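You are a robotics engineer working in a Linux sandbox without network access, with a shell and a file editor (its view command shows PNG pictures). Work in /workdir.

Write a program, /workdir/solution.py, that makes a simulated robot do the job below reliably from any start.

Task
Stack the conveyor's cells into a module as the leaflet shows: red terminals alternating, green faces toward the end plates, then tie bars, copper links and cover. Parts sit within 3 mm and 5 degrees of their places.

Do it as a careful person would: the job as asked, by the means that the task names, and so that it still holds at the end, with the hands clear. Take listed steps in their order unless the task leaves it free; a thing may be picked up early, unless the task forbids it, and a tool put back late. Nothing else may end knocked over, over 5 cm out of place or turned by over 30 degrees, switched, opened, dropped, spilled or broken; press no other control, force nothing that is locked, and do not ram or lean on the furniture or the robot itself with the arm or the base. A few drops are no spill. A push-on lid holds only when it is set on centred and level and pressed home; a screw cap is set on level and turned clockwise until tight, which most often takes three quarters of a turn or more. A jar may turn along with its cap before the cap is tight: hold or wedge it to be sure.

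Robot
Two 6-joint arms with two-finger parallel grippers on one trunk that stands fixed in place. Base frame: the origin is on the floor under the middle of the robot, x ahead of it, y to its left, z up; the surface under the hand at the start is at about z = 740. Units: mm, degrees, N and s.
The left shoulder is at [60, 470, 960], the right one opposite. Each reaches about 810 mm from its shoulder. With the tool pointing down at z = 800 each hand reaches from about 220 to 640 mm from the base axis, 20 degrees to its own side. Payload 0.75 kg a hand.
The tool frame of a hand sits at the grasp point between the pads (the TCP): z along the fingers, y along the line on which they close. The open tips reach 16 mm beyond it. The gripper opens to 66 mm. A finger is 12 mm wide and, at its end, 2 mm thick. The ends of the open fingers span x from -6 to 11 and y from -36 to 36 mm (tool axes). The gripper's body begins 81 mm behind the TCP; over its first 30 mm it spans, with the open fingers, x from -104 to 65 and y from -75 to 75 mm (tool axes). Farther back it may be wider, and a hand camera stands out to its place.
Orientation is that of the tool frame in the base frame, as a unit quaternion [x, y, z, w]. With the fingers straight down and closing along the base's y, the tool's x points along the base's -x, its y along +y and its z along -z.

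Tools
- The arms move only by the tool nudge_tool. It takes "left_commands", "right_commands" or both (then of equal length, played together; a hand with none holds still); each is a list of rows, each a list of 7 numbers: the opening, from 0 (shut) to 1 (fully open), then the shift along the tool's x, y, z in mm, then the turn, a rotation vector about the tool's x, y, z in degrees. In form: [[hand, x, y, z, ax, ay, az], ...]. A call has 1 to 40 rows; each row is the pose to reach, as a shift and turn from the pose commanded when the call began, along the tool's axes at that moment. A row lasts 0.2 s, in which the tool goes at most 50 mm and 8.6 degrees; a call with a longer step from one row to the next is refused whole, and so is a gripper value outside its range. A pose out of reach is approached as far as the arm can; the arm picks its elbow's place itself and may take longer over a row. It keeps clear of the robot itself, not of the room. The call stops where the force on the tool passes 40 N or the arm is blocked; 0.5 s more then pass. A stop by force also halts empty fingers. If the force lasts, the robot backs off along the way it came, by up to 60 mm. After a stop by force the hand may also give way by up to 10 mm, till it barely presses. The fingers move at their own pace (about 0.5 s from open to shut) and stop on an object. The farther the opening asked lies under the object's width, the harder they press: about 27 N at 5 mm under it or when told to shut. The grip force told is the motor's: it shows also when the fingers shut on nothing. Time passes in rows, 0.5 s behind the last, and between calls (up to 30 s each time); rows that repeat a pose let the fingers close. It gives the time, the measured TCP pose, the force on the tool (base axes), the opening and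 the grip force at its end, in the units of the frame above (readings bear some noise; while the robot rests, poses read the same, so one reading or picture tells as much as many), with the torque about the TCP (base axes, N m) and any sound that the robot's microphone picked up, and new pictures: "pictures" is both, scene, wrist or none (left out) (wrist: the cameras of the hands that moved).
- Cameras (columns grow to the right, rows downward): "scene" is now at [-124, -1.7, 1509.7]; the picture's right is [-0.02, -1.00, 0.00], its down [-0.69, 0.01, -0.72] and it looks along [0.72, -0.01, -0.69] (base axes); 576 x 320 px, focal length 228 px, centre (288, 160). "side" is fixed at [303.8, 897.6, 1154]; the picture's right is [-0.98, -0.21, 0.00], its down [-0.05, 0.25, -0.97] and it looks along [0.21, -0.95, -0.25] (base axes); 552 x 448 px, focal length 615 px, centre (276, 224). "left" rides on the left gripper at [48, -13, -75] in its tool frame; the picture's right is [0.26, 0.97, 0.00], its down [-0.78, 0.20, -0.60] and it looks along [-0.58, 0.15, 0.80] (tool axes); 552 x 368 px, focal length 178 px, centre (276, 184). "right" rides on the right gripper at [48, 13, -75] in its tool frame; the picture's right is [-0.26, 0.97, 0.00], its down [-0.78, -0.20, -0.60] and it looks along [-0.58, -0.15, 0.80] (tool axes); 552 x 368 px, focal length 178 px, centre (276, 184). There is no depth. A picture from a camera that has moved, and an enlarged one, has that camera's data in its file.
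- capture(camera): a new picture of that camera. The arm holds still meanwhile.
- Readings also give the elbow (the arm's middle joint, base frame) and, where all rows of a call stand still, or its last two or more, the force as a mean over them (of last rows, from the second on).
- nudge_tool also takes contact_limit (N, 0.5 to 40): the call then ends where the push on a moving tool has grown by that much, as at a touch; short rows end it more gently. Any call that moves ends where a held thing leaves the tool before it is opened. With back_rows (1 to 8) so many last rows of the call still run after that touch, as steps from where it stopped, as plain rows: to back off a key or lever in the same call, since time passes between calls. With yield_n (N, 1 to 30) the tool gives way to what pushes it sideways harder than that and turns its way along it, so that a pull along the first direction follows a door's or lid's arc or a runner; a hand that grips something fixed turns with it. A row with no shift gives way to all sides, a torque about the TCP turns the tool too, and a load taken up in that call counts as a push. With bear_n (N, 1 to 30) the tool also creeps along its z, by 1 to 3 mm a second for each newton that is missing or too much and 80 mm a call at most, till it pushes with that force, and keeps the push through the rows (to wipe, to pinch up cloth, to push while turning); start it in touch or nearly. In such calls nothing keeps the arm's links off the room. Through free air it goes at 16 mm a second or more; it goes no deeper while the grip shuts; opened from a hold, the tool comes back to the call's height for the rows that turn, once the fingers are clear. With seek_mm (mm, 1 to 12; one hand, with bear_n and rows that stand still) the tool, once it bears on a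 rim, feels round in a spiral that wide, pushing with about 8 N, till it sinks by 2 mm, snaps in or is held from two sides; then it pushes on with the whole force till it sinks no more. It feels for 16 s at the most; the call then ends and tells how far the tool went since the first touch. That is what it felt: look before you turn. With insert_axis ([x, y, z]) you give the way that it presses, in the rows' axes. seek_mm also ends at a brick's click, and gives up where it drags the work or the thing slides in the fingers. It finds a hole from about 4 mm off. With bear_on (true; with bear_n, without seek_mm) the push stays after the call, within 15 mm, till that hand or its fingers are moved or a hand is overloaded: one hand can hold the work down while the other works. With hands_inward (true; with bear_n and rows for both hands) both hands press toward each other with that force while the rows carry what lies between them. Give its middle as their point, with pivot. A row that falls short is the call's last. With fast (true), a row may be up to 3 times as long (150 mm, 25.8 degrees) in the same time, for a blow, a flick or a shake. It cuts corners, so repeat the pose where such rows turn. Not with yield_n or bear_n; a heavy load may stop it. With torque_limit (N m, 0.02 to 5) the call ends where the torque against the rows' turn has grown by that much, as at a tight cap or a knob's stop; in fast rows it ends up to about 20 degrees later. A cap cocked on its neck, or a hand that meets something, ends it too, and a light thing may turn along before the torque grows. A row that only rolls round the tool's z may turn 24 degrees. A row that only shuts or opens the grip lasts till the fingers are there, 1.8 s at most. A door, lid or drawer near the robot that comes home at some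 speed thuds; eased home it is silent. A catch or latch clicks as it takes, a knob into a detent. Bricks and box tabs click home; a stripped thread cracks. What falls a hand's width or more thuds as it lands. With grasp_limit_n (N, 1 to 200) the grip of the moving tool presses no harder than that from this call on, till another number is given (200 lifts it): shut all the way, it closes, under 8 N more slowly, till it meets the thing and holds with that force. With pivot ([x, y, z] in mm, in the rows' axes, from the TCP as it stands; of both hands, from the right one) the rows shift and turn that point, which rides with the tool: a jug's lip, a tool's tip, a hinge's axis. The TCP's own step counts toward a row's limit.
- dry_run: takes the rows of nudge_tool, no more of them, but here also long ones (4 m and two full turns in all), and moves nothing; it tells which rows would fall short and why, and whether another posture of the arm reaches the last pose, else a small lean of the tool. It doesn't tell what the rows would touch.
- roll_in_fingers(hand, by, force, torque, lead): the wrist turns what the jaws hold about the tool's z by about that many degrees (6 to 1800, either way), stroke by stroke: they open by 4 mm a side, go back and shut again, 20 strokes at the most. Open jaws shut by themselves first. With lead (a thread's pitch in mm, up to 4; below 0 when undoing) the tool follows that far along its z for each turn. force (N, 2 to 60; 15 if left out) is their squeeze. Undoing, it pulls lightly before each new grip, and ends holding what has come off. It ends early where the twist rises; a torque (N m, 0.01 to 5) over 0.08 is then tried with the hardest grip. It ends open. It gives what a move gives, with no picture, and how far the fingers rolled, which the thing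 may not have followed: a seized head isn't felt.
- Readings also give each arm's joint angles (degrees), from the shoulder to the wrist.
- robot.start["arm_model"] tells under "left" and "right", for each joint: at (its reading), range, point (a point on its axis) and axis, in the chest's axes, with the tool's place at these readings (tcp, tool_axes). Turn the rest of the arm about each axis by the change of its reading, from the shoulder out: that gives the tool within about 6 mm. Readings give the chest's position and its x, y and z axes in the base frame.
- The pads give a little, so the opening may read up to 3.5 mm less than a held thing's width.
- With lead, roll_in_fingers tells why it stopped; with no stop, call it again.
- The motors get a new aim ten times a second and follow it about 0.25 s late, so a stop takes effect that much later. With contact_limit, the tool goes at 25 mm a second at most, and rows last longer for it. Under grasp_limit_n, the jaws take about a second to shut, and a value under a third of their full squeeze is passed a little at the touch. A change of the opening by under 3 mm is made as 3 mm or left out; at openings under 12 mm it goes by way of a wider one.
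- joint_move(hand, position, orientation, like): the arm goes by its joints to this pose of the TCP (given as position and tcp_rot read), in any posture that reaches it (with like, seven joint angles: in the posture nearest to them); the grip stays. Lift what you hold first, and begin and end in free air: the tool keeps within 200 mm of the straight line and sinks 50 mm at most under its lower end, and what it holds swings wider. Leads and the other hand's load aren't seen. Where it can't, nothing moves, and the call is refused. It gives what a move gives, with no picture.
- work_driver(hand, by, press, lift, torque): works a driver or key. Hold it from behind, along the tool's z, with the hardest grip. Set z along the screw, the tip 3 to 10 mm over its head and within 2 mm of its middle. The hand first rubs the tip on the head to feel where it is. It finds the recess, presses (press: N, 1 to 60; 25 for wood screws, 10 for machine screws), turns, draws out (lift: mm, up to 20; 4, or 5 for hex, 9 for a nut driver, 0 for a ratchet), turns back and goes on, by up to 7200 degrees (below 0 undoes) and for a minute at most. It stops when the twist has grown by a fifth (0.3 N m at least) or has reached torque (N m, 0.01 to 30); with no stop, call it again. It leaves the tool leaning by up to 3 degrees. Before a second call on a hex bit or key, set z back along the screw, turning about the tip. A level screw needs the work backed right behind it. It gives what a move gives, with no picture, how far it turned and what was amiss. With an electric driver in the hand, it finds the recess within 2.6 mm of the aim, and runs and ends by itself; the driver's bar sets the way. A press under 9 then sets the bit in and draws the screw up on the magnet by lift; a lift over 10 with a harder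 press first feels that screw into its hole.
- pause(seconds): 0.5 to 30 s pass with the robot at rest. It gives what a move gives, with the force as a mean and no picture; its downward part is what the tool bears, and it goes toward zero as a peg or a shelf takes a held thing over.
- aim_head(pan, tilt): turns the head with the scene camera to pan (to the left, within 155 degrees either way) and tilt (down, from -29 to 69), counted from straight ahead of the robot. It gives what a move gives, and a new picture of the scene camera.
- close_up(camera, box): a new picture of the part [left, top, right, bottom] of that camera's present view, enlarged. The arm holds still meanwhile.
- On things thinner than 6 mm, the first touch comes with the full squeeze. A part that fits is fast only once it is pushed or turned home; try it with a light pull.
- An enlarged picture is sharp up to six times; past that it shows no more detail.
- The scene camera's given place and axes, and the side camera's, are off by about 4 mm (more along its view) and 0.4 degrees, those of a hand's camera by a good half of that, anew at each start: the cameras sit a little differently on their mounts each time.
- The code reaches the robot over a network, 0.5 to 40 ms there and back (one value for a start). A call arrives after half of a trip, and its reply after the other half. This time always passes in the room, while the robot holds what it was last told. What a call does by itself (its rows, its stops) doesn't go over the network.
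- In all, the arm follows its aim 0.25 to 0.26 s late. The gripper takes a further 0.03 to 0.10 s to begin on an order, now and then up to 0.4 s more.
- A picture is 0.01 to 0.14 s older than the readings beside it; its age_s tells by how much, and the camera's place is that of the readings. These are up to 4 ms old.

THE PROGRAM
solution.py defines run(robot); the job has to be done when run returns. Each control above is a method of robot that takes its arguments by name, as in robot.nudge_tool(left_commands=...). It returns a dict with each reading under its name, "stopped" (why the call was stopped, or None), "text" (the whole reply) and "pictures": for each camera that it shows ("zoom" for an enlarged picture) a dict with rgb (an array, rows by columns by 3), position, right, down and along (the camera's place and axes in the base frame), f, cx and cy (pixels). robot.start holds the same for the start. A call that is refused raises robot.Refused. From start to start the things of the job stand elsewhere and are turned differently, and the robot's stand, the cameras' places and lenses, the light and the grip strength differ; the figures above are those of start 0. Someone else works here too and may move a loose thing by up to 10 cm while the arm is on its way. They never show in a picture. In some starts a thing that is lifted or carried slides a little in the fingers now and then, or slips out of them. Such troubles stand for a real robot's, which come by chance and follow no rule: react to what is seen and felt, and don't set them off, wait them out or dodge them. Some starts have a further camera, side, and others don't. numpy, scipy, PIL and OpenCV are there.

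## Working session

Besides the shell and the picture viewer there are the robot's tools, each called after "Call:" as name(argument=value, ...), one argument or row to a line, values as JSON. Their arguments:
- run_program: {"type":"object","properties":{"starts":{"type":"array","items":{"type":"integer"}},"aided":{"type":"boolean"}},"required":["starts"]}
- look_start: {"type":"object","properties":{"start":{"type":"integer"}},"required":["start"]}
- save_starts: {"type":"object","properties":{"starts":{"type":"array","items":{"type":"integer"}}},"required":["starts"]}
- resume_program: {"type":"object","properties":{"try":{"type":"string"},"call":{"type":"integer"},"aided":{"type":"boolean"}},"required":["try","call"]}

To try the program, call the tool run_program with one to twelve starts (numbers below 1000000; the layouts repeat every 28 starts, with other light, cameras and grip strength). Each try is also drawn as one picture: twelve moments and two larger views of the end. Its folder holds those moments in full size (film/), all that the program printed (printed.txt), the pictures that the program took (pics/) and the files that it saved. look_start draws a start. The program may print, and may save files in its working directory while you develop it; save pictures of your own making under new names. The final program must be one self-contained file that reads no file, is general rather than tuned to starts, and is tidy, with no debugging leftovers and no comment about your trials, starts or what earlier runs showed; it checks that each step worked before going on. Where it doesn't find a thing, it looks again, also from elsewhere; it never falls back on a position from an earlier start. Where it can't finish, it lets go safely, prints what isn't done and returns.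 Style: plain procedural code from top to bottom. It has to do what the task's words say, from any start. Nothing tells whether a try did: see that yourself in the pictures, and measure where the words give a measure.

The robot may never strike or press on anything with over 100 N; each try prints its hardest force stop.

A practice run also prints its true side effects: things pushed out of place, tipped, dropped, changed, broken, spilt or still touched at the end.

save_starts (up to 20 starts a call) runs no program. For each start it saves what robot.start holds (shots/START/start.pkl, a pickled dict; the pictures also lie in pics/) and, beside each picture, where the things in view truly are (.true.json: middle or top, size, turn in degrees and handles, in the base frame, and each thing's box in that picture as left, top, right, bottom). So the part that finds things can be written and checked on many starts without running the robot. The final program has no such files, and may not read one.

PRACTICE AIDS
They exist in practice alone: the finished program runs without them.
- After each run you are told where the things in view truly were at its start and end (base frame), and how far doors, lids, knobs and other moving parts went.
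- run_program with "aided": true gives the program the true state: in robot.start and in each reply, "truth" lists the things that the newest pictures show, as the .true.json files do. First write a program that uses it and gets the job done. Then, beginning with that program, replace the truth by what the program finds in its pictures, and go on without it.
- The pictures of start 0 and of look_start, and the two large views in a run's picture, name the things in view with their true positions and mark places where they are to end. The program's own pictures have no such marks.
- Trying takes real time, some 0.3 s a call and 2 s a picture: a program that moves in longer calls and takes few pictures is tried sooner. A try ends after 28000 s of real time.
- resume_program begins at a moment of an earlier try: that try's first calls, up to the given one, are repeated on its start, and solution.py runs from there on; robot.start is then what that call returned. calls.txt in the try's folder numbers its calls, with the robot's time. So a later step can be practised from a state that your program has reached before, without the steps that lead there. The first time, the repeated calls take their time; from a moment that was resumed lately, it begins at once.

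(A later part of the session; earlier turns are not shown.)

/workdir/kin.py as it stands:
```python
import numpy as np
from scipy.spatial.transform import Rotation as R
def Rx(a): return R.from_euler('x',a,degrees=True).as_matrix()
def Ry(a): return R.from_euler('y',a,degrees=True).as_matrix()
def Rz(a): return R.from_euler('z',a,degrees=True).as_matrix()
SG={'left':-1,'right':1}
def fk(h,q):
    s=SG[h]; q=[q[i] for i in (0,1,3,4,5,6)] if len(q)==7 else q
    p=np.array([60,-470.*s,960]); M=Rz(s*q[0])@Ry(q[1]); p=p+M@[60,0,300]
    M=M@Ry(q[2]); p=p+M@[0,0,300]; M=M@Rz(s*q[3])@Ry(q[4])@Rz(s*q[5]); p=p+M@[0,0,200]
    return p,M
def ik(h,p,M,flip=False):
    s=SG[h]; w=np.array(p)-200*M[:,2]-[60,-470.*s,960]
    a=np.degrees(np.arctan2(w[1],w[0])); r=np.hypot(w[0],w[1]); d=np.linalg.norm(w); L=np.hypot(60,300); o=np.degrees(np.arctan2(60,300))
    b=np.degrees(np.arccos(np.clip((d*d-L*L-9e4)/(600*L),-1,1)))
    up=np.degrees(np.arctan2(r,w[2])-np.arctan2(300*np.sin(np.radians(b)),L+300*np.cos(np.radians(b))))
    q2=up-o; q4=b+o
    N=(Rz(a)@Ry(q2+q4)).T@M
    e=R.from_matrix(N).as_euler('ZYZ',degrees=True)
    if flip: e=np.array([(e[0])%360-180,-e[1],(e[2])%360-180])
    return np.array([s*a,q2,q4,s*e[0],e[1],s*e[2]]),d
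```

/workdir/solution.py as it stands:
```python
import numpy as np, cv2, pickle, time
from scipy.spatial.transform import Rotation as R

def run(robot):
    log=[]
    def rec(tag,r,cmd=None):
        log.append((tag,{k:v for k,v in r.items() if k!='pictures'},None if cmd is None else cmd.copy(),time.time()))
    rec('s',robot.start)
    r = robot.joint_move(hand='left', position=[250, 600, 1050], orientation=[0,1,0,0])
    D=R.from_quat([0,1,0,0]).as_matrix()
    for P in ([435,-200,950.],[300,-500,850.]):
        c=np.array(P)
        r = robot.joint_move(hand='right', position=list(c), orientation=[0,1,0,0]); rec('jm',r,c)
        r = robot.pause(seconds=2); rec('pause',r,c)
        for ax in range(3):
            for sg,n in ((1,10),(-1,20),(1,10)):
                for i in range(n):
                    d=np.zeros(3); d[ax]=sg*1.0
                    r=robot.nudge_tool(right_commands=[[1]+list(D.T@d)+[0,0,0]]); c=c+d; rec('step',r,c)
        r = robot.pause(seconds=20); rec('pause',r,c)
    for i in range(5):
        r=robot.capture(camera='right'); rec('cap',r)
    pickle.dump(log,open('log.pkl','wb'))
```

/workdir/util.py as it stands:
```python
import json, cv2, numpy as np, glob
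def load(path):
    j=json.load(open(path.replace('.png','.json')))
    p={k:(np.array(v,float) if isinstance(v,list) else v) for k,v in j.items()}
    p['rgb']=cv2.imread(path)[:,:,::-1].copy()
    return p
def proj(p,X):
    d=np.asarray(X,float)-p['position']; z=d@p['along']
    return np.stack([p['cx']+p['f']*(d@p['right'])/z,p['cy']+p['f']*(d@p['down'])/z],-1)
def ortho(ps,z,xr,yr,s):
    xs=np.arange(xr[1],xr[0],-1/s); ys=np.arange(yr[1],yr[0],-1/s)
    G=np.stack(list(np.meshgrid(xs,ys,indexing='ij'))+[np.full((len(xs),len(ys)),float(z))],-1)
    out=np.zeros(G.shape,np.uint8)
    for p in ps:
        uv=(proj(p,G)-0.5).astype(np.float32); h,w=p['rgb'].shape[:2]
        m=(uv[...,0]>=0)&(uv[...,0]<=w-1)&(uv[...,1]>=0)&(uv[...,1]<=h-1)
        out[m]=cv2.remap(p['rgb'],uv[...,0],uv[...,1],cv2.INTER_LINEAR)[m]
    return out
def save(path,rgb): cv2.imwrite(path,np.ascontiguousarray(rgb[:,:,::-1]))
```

```bash
cd /workdir; for d in runs/005*; do stat -c '%n %y' $d/film.png $d/pics/004_scene.png $d/solution.py | cut -c1-70; done | sort -k3 | head -40; ps aux | head -20
```

```text
runs/005_start10/pics/004_scene.png 1970-01-01 00:00:00.000000000 +000
runs/005_start11/pics/004_scene.png 1970-01-01 00:00:00.000000000 +000
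runs/005_start0/film.png 1970-01-01 00:00:00.000000000 +0000
runs/005_start0/pics/004_scene.png 1970-01-01 00:00:00.000000000 +0000
runs/005_start1/film.png 1970-01-01 00:00:00.000000000 +0000
runs/005_start1/pics/004_scene.png 1970-01-01 00:00:00.000000000 +0000
runs/005_start10/film.png 1970-01-01 00:00:00.000000000 +0000
runs/005_start11/film.png 1970-01-01 00:00:00.000000000 +0000
runs/005_start2/film.png 1970-01-01 00:00:00.000000000 +0000
runs/005_start2/pics/004_scene.png 1970-01-01 00:00:00.000000000 +0000
runs/005_start3/film.png 1970-01-01 00:00:00.000000000 +0000
runs/005_start3/pics/004_scene.png 1970-01-01 00:00:00.000000000 +0000
runs/005_start4/film.png 1970-01-01 00:00:00.000000000 +0000
runs/005_start4/pics/004_scene.png 1970-01-01 00:00:00.000000000 +0000
runs/005_start5/film.png 1970-01-01 00:00:00.000000000 +0000
runs/005_start5/pics/004_scene.png 1970-01-01 00:00:00.000000000 +0000
runs/005_start6/film.png 1970-01-01 00:00:00.000000000 +0000
runs/005_start6/pics/004_scene.png 1970-01-01 00:00:00.000000000 +0000
runs/005_start7/film.png 1970-01-01 00:00:00.000000000 +0000
runs/005_start7/pics/004_scene.png 1970-01-01 00:00:00.000000000 +0000
runs/005_start8/film.png 1970-01-01 00:00:00.000000000 +0000
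runs/005_start8/pics/004_scene.png 1970-01-01 00:00:00.000000000 +0000
runs/005_start9/film.png 1970-01-01 00:00:00.000000000 +0000
runs/005_start9/pics/004_scene.png 1970-01-01 00:00:00.000000000 +0000
runs/005_start6/solution.py 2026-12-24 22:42:40.265816842 +0000
runs/005_start8/solution.py 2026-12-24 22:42:40.384963505 +0000
runs/005_start10/solution.py 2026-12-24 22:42:40.528815526 +0000
runs/005_start11/solution.py 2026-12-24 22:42:41.358710257 +0000
runs/005_start5/solution.py 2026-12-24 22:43:08.584919124 +0000
runs/005_start0/solution.py 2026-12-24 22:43:09.436752663 +0000
runs/005_start2/solution.py 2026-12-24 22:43:09.567179125 +0000
runs/005_start4/solution.py 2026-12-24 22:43:11.482648691 +0000
runs/005_start3/solution.py 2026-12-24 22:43:36.507669730 +0000
runs/005_start7/solution.py 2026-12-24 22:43:39.505431501 +0000
runs/005_start9/solution.py 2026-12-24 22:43:41.195849480 +0000
runs/005_start1/solution.py 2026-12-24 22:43:42.604995716 +0000
USER       PID %CPU %MEM    VSZ   RSS TTY      STAT START   TIME COMMAND
root         1  0.4  0.3  64756 12736 ?        S<Ll 22:31   0:05 /process_api --firecracker-init --addr 0.0.0.0:2024 --max-ws-buffer-size 32768 --block-local-connections --log-vsock-port 5002 --control-vsock-port 5001 --listen-vsock-port 2024 --tcp-readiness-only --auth-required
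root         2  0.0  0.0      0     0 ?        S    22:31   0:00 [kthreadd]
root         3  0.0  0.0      0     0 ?        S    22:31   0:00 [pool_workqueue_release]
root         4  0.0  0.0      0     0 ?        I<   22:31   0:00 [kworker/R-rcu_gp]
root         5  0.0  0.0      0     0 ?        I<   22:31   0:00 [kworker/R-sync_wq]
root         6  0.0  0.0      0     0 ?        I<   22:31   0:00 [kworker/R-kvfree_rcu_reclaim]
root         7  0.0  0.0      0     0 ?        I<   22:31   0:00 [kworker/R-slub_flushwq]
root         8  0.0  0.0      0     0 ?        I<   22:31   0:00 [kworker/R-netns]
root        10  0.0  0.0      0     0 ?        I<   22:31   0:00 [kworker/0:0H-kblockd]
root        11  0.0  0.0      0     0 ?        I    22:31   0:00 [kworker/0:1-cgroup_pidlist_destroy]
root        13  0.0  0.0      0     0 ?        I<   22:31   0:00 [kworker/R-mm_percpu_wq]
root        14  0.0  0.0      0     0 ?        S    22:31   0:00 [ksoftirqd/0]
root        15  0.0  0.0      0     0 ?        I    22:31   0:00 [rcu_preempt]
root        16  0.0  0.0      0     0 ?        S    22:31   0:00 [rcu_exp_par_gp_kthread_worker/0]
root        17  0.0  0.0      0     0 ?        S    22:31   0:00 [rcu_exp_gp_kthread_worker]
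root        18  0.0  0.0      0     0 ?        S    22:31   0:00 [migration/0]
root        19  0.0  0.0      0     0 ?        I<   22:31   0:00 [kworker/R-vmap_drain]
root        20  0.0  0.0      0     0 ?        I<   22:31   0:00 [kworker/R-vmap_drain_helpers]
root        21  0.0  0.0      0     0 ?        S    22:31   0:00 [cpuhp/0]
```

```bash
cd /workdir
cat > solution.py <<'EOF'
import numpy as np, cv2, pickle, time
from scipy.spatial.transform import Rotation as R
D=R.from_quat([0,1,0,0])
def proj(p, X):
    d = np.array(X) - p['position']
    z = d @ p['along']
    return np.array([p['cx'] + p['f'] * (d @ p['right']) / z, p['cy'] + p['f'] * (d @ p['down']) / z])

def run(robot):
    log=[]
    def view(tag,hand,X,dist,yaw,pitch,zooms,roll=0):
        M=R.from_euler('z',yaw,degrees=True)*R.from_euler('y',-pitch,degrees=True)*R.from_euler('x',roll,degrees=True)*D
        P=np.array(X)-M.apply([10,0,dist])
        try:
            r=robot.joint_move(hand=hand,position=[float(v) for v in P],orientation=[float(v) for v in M.as_quat()])
        except robot.Refused as e:
            print(tag,e); return
        p=robot.capture(camera=hand)['pictures'][hand]
        log.append((tag,hand,{k:v for k,v in r.items() if k!='pictures'},p))
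        for Z,z in zooms:
            u,v=proj(p,Z); w,h=276/z,184/z
            u=np.clip(u,w,552-w); v=np.clip(v,h,368-h)
            q=robot.close_up(camera=hand,box=[u-w,v-h,u+w,v+h])['pictures']['zoom']
            log.append((tag,hand,{k:v for k,v in r.items() if k!='pictures'},q))
    r = robot.joint_move(hand='left', position=[250, 600, 1050], orientation=[0,1,0,0])
    B=np.array([440,-200,760.])
    view('base','right',B,230,0,0,[(B,1.6)])
    for X,yaw,pitch in (([360,-315,780],0,20),([520,-315,780],0,20),([360,-90,780],20,25),([520,-90,780],20,25),([360,-315,780],90,20),([520,-315,780],90,20),([360,-200,760],0,30),([440,-310,760],90,25)):
        view('base','right',X,90,yaw,pitch,[(X,3)])
    X=[608,-101,850]
    view('plate','right',X,80,0,35,[(X,1.8),(X,4)])
    view('plate','right',X,70,70,30,[(X,1.8),(X,4)])
    X=[412,-541,745]
    view('bar','right',X,140,0,0,[(X,1.6)])
    X=[412,-656,750]
    view('bar','right',X,60,0,0,[(X,4)])
    X=[308,-714,745]
    for yaw,pitch in ((-10,0),(80,0),(80,40),(35,30)):
        view('link','right',X,50,yaw,pitch,[(X,4)])
    X=[715,-560,780]
    for yaw,pitch,d in ((0,15,200),(-35,30,150),(40,30,150)):
        view('cover','right',X,d,yaw,pitch,[(X,1.8),(X,4)])
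    r = robot.joint_move(hand='right', position=[250, -600, 1050], orientation=[0,1,0,0])
    X=[333,283,885]
    for yaw,pitch in ((0,0),(0,35),(-90,0),(-60,30)):
        view('cell','left',X,80,yaw,pitch,[(X,1.8),([333,340,885],4)])
    pickle.dump(log,open('log.pkl','wb'))
EOF
```

```text
(no output)
```

Call:
run_program(
  starts=[0],
  aided=true,
)

```text
start 0: the program ran to its end; ended at 50 s after 83 calls; force stops 0; side effects: none; picture: runs/008_start0/film.png
truly, at the start (base frame, mm): green-faced short cell middle [333.0, 117.0, 842.0], turned -180.0 degrees; short cell middle [405.0, 117.0, 842.0], turned -180.0 degrees; short cell middle [477.0, 117.0, 842.0], turned -180.0 degrees; short cell middle [549.0, 117.0, 842.0], turned -180.0 degrees; short cell middle [333.0, 283.0, 842.0], turned -180.0 degrees; short cell middle [405.0, 283.0, 842.0], turned -180.0 degrees; short cell middle [549.0, 283.0, 842.0], turned -180.0 degrees; green-faced short cell middle [477.0, 283.0, 842.0], turned -180.0 degrees; eared end plate middle [663.0, -214.0, 802.0], turned -12.0 degrees; tie bar middle [412.0, -541.0, 745.0], turned -89.0 degrees; eared end plate middle [608.0, -101.0, 802.0], turned 0.0 degrees; tie bar middle [464.0, -539.0, 745.0], turned -84.0 degrees; copper link middle [282.0, -592.0, 745.0], turned 112.0 degrees; copper link middle [360.0, -454.0, 745.0], turned -114.0 degrees; copper link middle [286.0, -519.0, 745.0], turned 72.0 degrees; copper link middle [308.0, -714.0, 745.0], turned -10.0 degrees
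truly, at the end (base frame, mm): green-faced short cell middle [333.0, 117.0, 842.0], turned -180.0 degrees; short cell middle [405.0, 117.0, 842.0], turned -180.0 degrees; short cell middle [477.0, 117.0, 842.0], turned -180.0 degrees; short cell middle [549.0, 117.0, 842.0], turned -180.0 degrees; short cell middle [333.0, 283.0, 842.0], turned -180.0 degrees; short cell middle [405.0, 283.0, 842.0], turned -180.0 degrees; short cell middle [549.0, 283.0, 842.0], turned -180.0 degrees; green-faced short cell middle [477.0, 283.0, 842.0], turned -180.0 degrees; eared end plate middle [663.0, -214.0, 802.0], turned -12.0 degrees; tie bar middle [412.0, -541.0, 745.0], turned -89.0 degrees; eared end plate middle [608.0, -101.0, 802.0], turned 0.0 degrees; tie bar middle [464.0, -539.0, 745.0], turned -84.0 degrees; copper link middle [282.0, -592.0, 745.0], turned 112.0 degrees; copper link middle [360.0, -454.0, 745.0], turned -114.0 degrees; copper link middle [286.0, -519.0, 745.0], turned 72.0 degrees; copper link middle [308.0, -714.0, 745.0], turned -10.0 degrees
```

```bash
cd /workdir; cat runs/008_start0/printed.txt; cat >> util.py <<'EOF'
def mont(ims,cols,labels=None,sc=1):
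    ims=[cv2.resize(i,None,fx=sc,fy=sc,interpolation=cv2.INTER_AREA if sc<1 else cv2.INTER_CUBIC) if sc!=1 else i.copy() for i in ims]
    h=max(i.shape[0] for i in ims); w=max(i.shape[1] for i in ims)
    M=np.zeros(((len(ims)+cols-1)//cols*h,cols*w,3),np.uint8)
    for k,i in enumerate(ims):
        i=np.ascontiguousarray(i)
        if labels: cv2.putText(i,str(labels[k]),(3,14),0,0.5,(255,255,0),1)
        M[k//cols*h:k//cols*h+i.shape[0],k%cols*w:k%cols*w+i.shape[1]]=i
    return M
EOF
python3 -c "
from util import *
import pickle
L=pickle.load(open('runs/008_start0/log.pkl','rb'))
print([(i,l[0],int(l[3]['f'])) for i,l in enumerate(L)])
I=[i for i,l in enumerate(L) if l[0]=='base' and l[3]['f']>200]
save('tmp/m.png',mont([L[i][3]['rgb'] for i in I],3,I))
I=[i for i,l in enumerate(L) if l[0] in('plate','bar','link') and l[3]['f']>200]
save('tmp/m2.png',mont([L[i][3]['rgb'] for i in I],3,I))
I=[i for i,l in enumerate(L) if l[0] in('cover','cell') and l[3]['f']>200]
save('tmp/m3.png',mont([L[i][3]['rgb'] for i in I],3,I))
"
```

```text
[(0, 'base', 178), (1, 'base', 284), (2, 'base', 178), (3, 'base', 533), (4, 'base', 178), (5, 'base', 533), (6, 'base', 178), (7, 'base', 533), (8, 'base', 178), (9, 'base', 533), (10, 'base', 178), (11, 'base', 533), (12, 'base', 178), (13, 'base', 534), (14, 'base', 178), (15, 'base', 533), (16, 'base', 178), (17, 'base', 533), (18, 'plate', 178), (19, 'plate', 320), (20, 'plate', 712), (21, 'plate', 178), (22, 'plate', 320), (23, 'plate', 712), (24, 'bar', 178), (25, 'bar', 284), (26, 'bar', 178), (27, 'bar', 712), (28, 'link', 178), (29, 'link', 712), (30, 'link', 178), (31, 'link', 712), (32, 'link', 178), (33, 'link', 712), (34, 'link', 178), (35, 'link', 712), (36, 'cover', 178), (37, 'cover', 320), (38, 'cover', 712), (39, 'cover',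 178), (40, 'cover', 320), (41, 'cover', 712), (42, 'cover', 178), (43, 'cover', 320), (44, 'cover', 712), (45, 'cell', 178), (46, 'cell', 320), (47, 'cell', 712), (48, 'cell', 178), (49, 'cell', 320), (50, 'cell', 712), (51, 'cell', 178), (52, 'cell', 320), (53, 'cell', 712), (54, 'cell', 178), (55, 'cell', 320), (56, 'cell', 712)]
```

View /workdir/tmp/m.png

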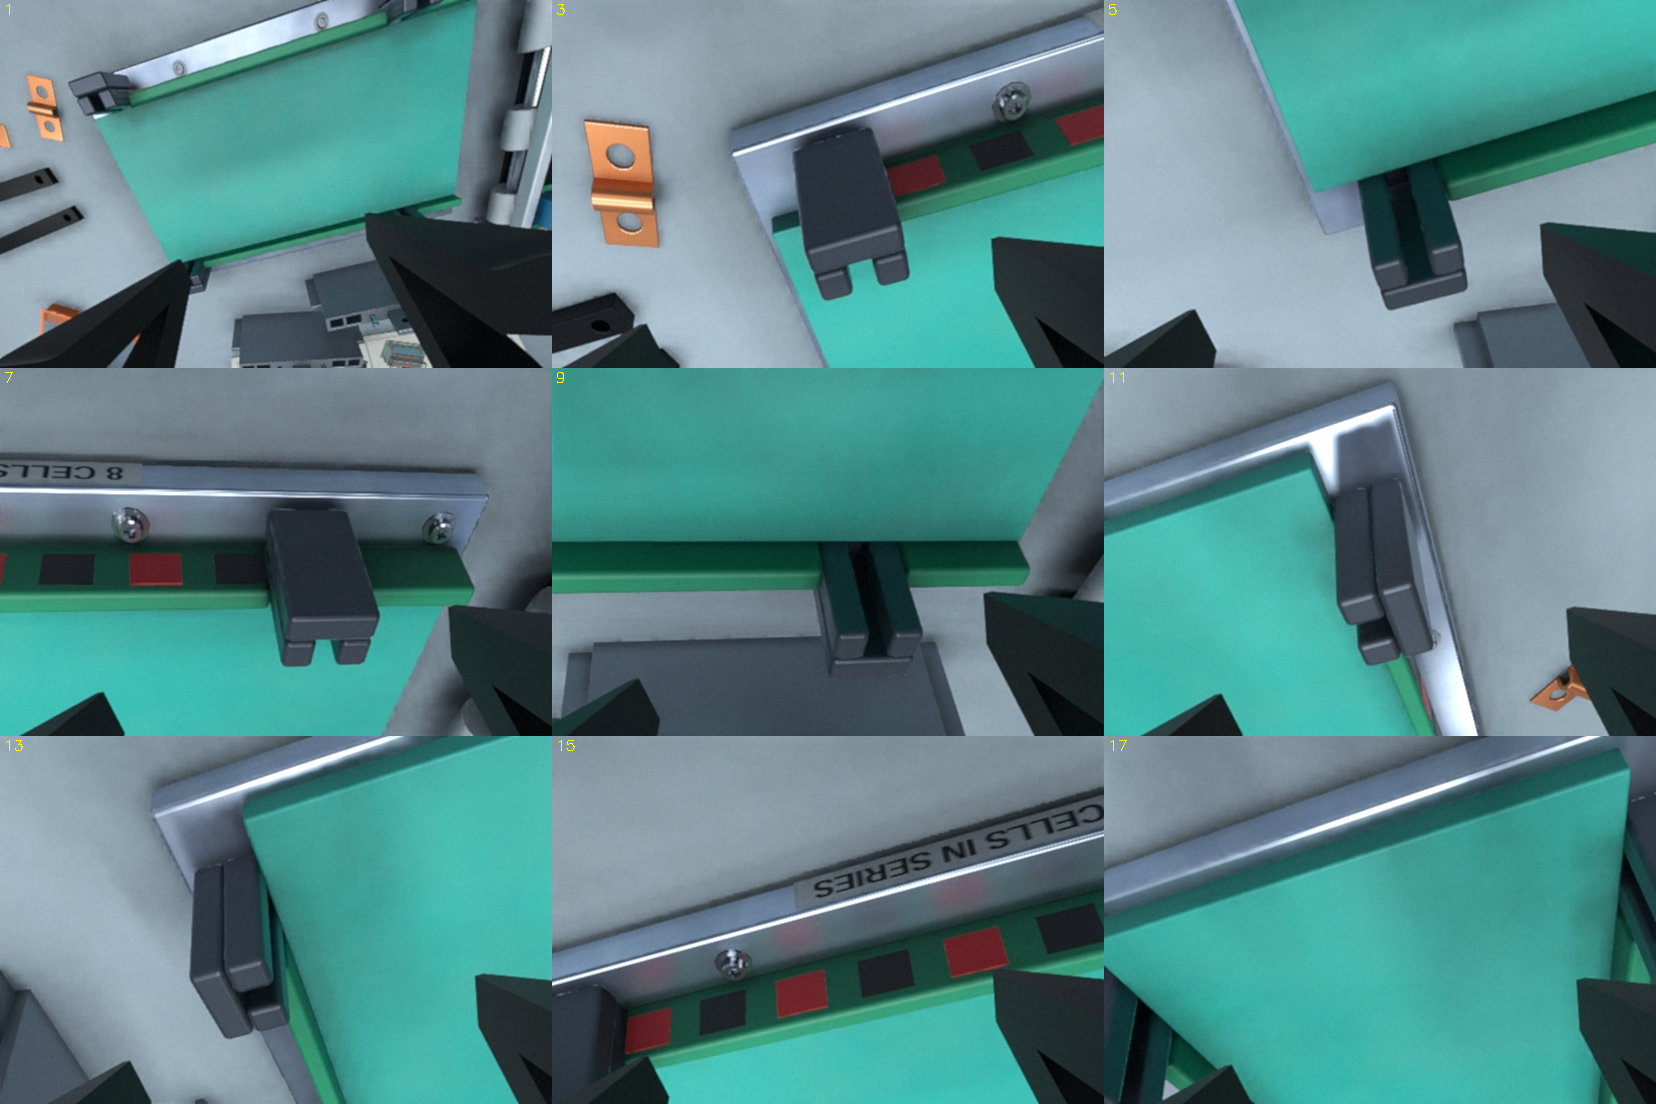

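View /workdir/tmp/m2.png

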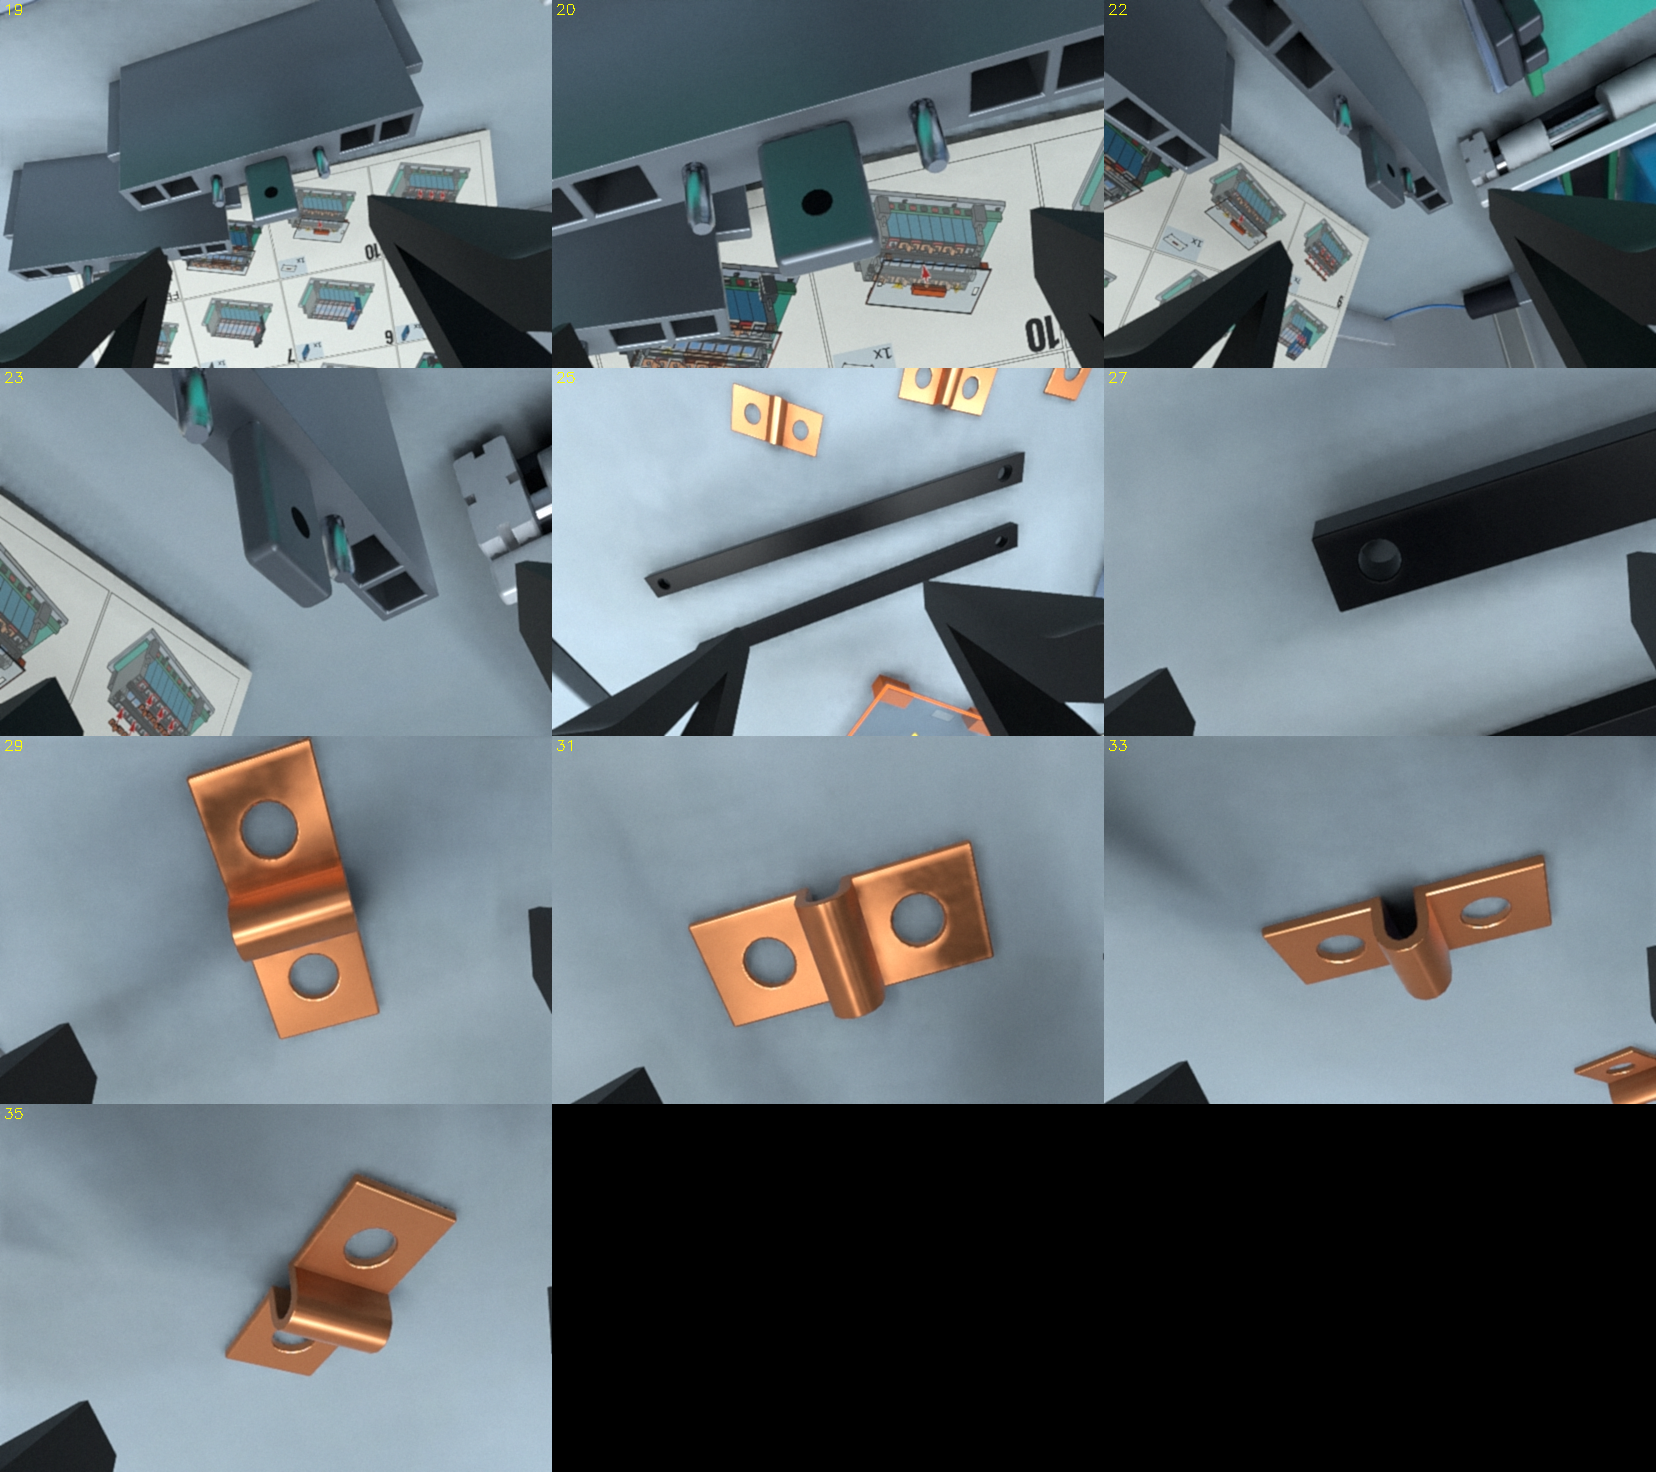

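View /workdir/tmp/m3.png

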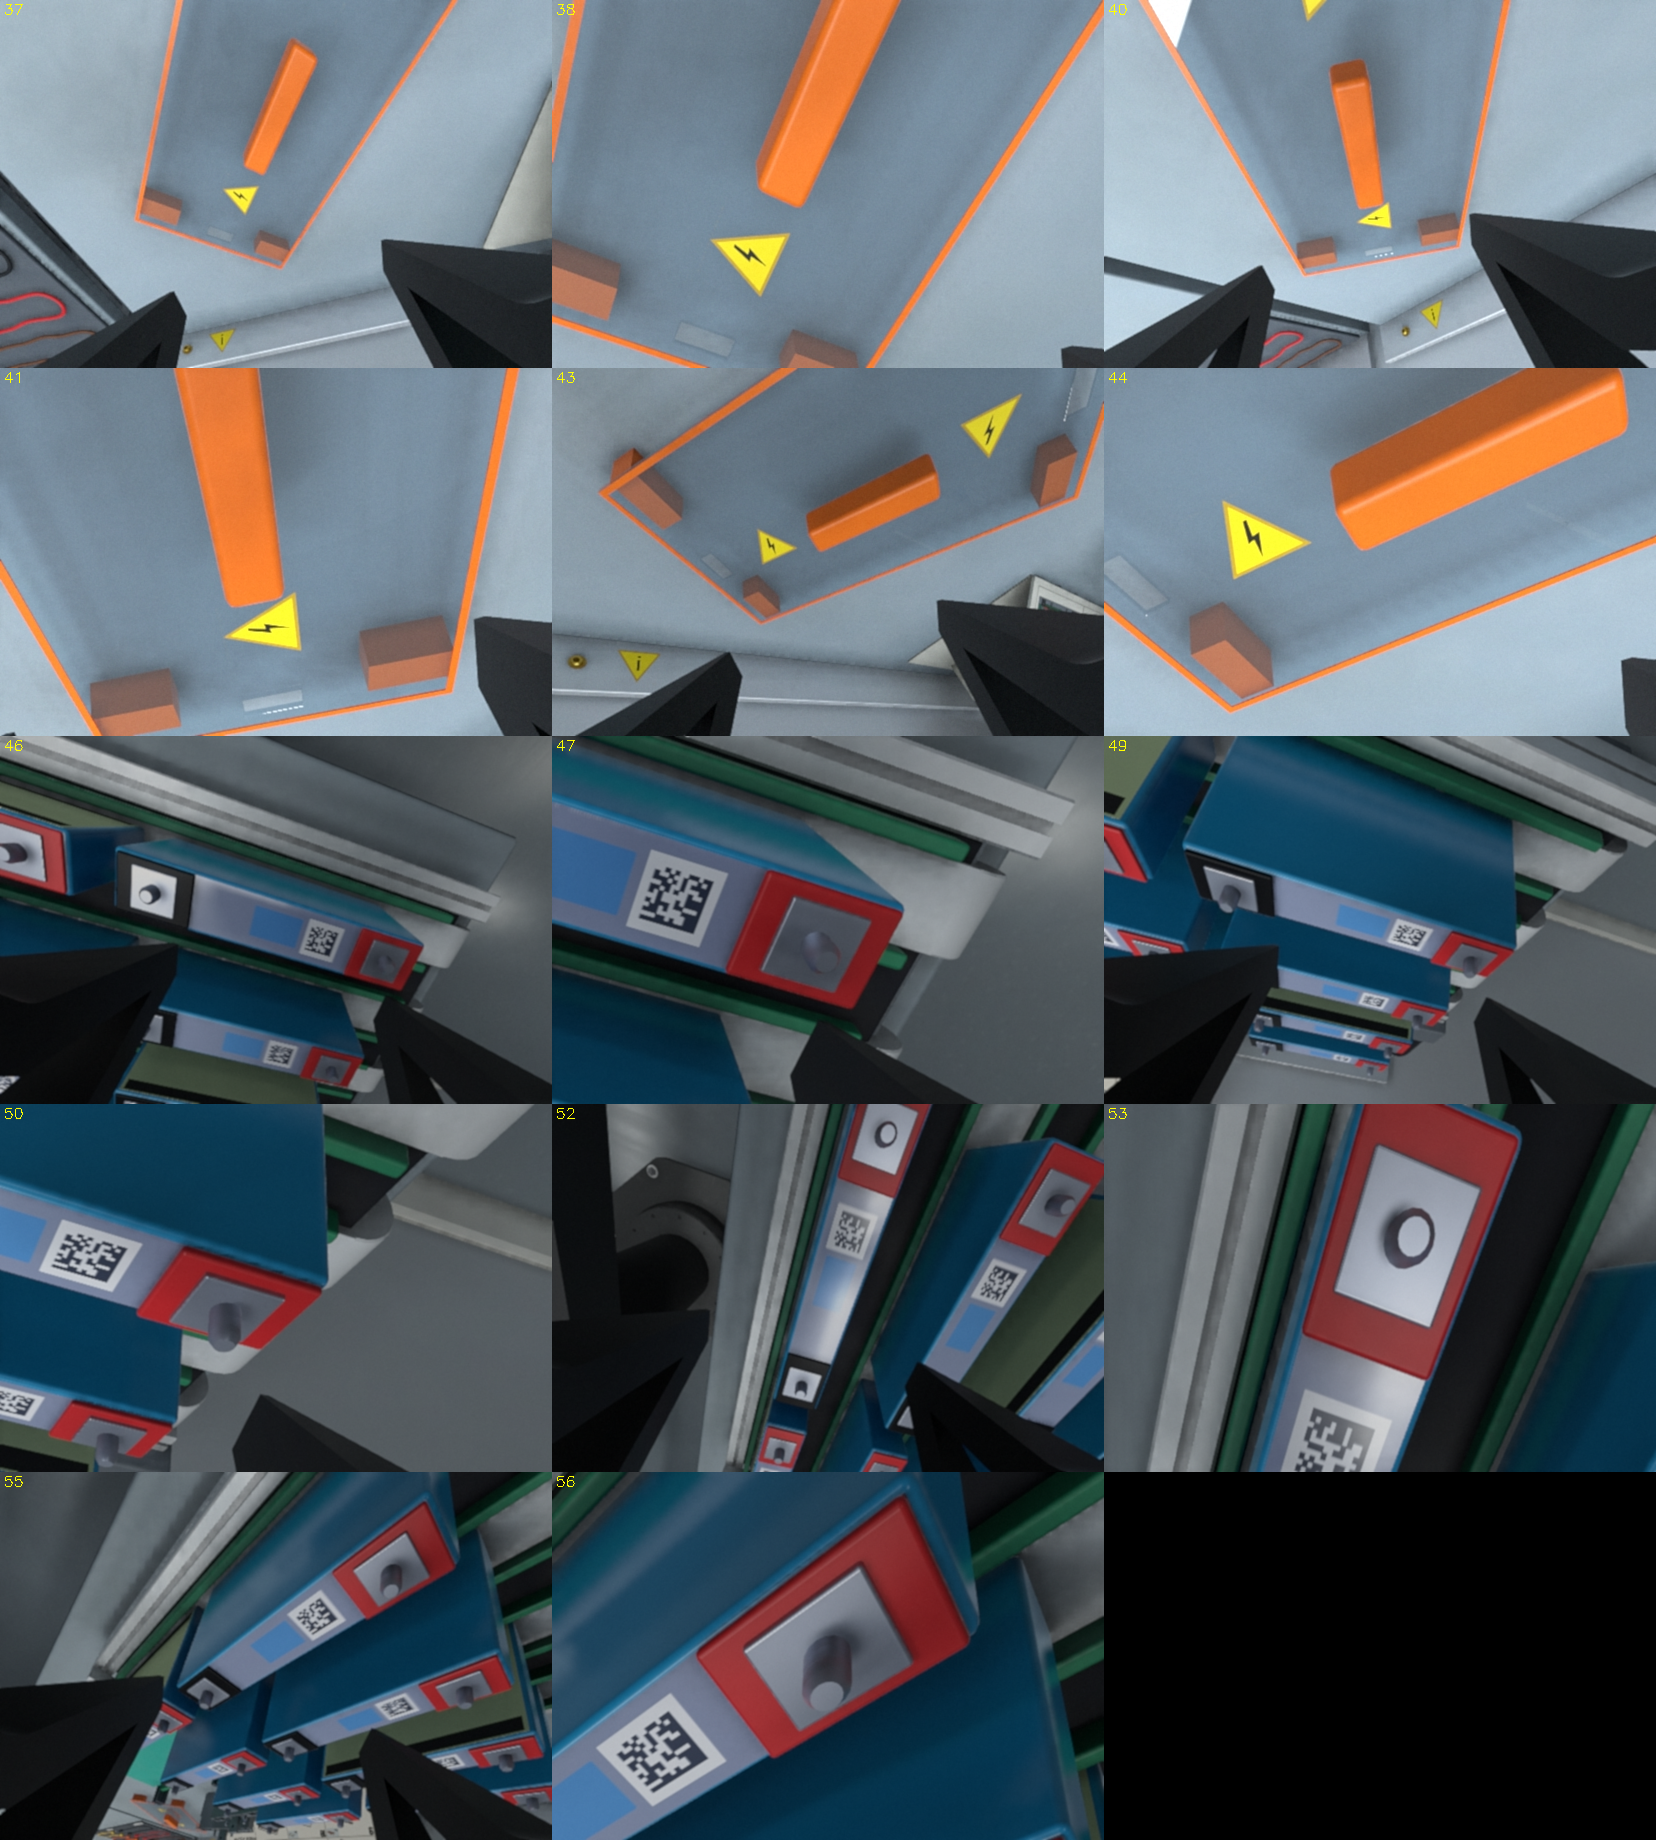

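```bash
cd /workdir; cat > ba0.py <<'EOF'
# rough hand-picked bundle adjustment for the base
from util import *
import pickle
from scipy.optimize import least_squares
from scipy.spatial.transform import Rotation as R
L=pickle.load(open('runs/008_start0/log.pkl','rb'))
S=load('runs/003_start0/pics/007_zoom.png')
par=dict(X=440,Y=-200,sx=100,y0=-135,y1=185,h0=10,fx=76,f0=-135,f1=183,h1=20,rin=76,rout=84,hr=32,py=115,pw=14,sw=5,cin=77,cout=88,bout=96,hp=70,pitch=26.3,mz0=18,mz1=28,mw=8)
obs={'S':[((905,850),'-sx,y1,h0'),((906,868),'-sx,y1,0'),((1543,841),'-sx,y0,h0'),((1540,858),'-sx,y0,0'),((900,558),'sx,y1,h0'),((1447,551),'sx,y0,h0'),((909,580),'fx,f1,h1'),((1455,573),'fx,f0,h1'),((908,555),'rout,f1,hr'),
 ((1380,800),'-rout,-2.5*pitch,(mz0+mz1)/2'),((1329,801),'-rout,-1.5*pitch,(mz0+mz1)/2'),((1225,803),'-rout,.5*pitch,(mz0+mz1)/2'),((1123,804),'-rout,2.5*pitch,(mz0+mz1)/2'),
 ((1392,500),'bout,-py+pw,hp'),((1438,500),'bout,-py-pw,hp'),((984,509),'bout,py+pw,hp'),((1030,509),'bout,py-pw,hp'),((1002,780),'-bout,py+pw,hp'),((1057,780),'-bout,py-pw,hp'),((1470,773),'-bout,-py+pw,hp'),((1526,773),'-bout,-py-pw,hp')],
3:[((733,155),'-sx,y0,h0'),((731,131),'-sx,y0,0'),((772,232),'-fx,f0,h1'),((772,218),'-fx,f0,h0'),((806,252),'-bout,-py-pw,hp'),((902,231),'-bout,-py+pw,hp'),((822,301),'-cin,-py-pw,hp'),((853,294),'-cin,-py-sw,hp'),((880,287),'-cin,-py+sw,hp'),((910,280),'-cin,-py+pw,hp'),((794,147),'-bout,-py-pw,h0'),((872,127),'-bout,-py+pw,h0'),((968,146),'-rout,-2.5*pitch-mw,mz0'),((1020,131),'-rout,-2.5*pitch+mw,mz0'),((1032,157),'-rout,-2.5*pitch+mw,mz1'),((977,171),'-rout,-2.5*pitch-mw,mz1')],
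5:[((1316,191),'fx,f0,h1'),((1323,234),'sx,y0,h0'),((1374,268),'cin,-py-pw,hp'),((1403,261),'cin,-py-sw,hp'),((1433,253),'cin,-py+sw,hp'),((1461,246),'cin,-py+pw,hp'),((1388,311),'bout,-py-pw,hp'),((1468,290),'bout,-py+pw,hp')],
7:[((488,497),'-sx,y1,h0'),((481,474),'-sx,y1,0'),((285,619),'-bout,py-pw,hp'),((378,618),'-bout,py+pw,hp'),((282,667),'-cin,py-pw,hp'),((311,667),'-cin,py-sw,hp'),((336,665),'-cin,py+sw,hp'),((366,665),'-cin,py+pw,hp'),((130,555),'-rout,2.5*pitch-mw,mz0'),((181,555),'-rout,2.5*pitch+mw,mz0'),((183,585),'-rout,2.5*pitch+mw,mz1'),((129,585),'-rout,2.5*pitch-mw,mz1'),((40,555),'-rout,1.5*pitch-mw,mz0'),((474,588),'-rout,f1,hr'),((470,604),'-rin,f1,hr'),((461,547),'-rout,f1,h0'),((268,509),'-bout,py-pw,h0'),((347,509),'-bout,py+pw,h0')],
9:[((1019,542),'fx,f1,h1'),((1030,570),'rin,f1,hr'),((1023,585),'rout,f1,hr'),((837,635),'cin,py-pw,hp'),((867,635),'cin,py-sw,hp'),((891,634),'cin,py+sw,hp'),((922,634),'cin,py+pw,hp'),((831,676),'bout,py-pw,hp'),((911,675),'bout,py+pw,hp')],
11:[((1393,404),'-sx,y0,h0'),((1392,381),'-sx,y0,0'),((1312,471),'-fx,f0,h1'),((1309,452),'-fx,f0,h0'),((1403,602),'-bout,-py-pw,hp'),((1434,651),'-bout,-py+pw,hp'),((1339,606),'-cin,-py-pw,hp'),((1369,667),'-cin,-py+pw,hp')],
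13:[((152,812),'sx,y0,h0'),((153,791),'sx,y0,0'),((244,818),'fx,f0,h1'),((246,799),'fx,f0,h0'),((191,979),'bout,-py-pw,hp'),((228,1039),'bout,-py+pw,hp'),((270,962),'cin,-py-pw,hp'),((288,1024),'cin,-py+pw,hp')]}
obs[3]=[o for o in obs[3]]; obs[11]=[o for o in obs[11] if o[0]!=(1403,602)]
tile={3:(552,0),5:(1104,0),7:(0,368),9:(552,368),11:(1104,368),13:(0,736)}
names=list(par); keys=list(obs)
def moved(p,d):
    q=dict(p); M=R.from_rotvec(d[3:],degrees=True).as_matrix()
    q['position']=p['position']+d[:3]
    for k in('right','down','along'): q[k]=M@p[k]
    return q
def res(x,show=False):
    P=dict(zip(names,x)); out=[(x[:len(names)]-list(par.values()))/30]
    for i,k in enumerate(keys):
        d=x[len(names)+6*i:][:6]; p=moved(S if k=='S' else L[k][3],d)
        out.append(d/([3,3,3,.3,.3,.3] if k=='S' else [8,8,8,4,4,4]))
        for uv,e in obs[k]:
            uv=(np.array(uv)-[806,448])/1.4 if k=='S' else np.array(uv)-tile[k]
            r=proj(p,np.array(eval(e,dict(P)))+[P['X'],P['Y'],740])-uv
            out.append(r/1.5)
            if show and abs(r).max()>3.5: print(k,e,r.round(1))
        if show: print(k,d.round(1))
    return np.concatenate(out)
s=least_squares(res,np.r_[list(par.values()),np.zeros(6*len(keys))],loss='soft_l1')
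res(s.x,True); print({k:round(float(v),1) for k,v in zip(names,s.x)})
EOF
python3 ba0.py
```

```text
S -bout,-py+pw,hp [3.7 2.5]
S [-1.4 -0.5 -1.4 -0.   0.2  0.1]
3 [-1.6  3.2 -0.9  1.6 -0.7 -0.2]
5 [-0.2 -2.5 -0.5  2.2 -1.3  0.9]
7 -rout,1.5*pitch-mw,mz0 [4.  0.4]
7 [ 4.2  7.   1.4  0.8  2.  -1.5]
9 [ 1.2  6.7  6.6  0.3  1.3 -1.7]
11 [ 0.6 -4.3 -2.5  2.4 -2.5 -3.1]
13 cin,-py-pw,hp [-8.3 -1.5]
13 [ 5.  -5.  -1.9  2.7 -1.8 -0.8]
{'X': 458.8, 'Y': -187.5, 'sx': 100.7, 'y0': -149.8, 'y1': 178.7, 'h0': 12.9, 'fx': 73.8, 'f0': -145.3, 'f1': 174.2, 'h1': 22.5, 'rin': 75.0, 'rout': 81.8, 'hr': 35.6, 'py': 117.2, 'pw': 13.1, 'sw': 4.1, 'cin': 75.7, 'cout': 88.0, 'bout': 95.4, 'hp': 62.7, 'pitch': 26.9, 'mz0': 16.9, 'mz1': 31.2, 'mw': 8.4}
```

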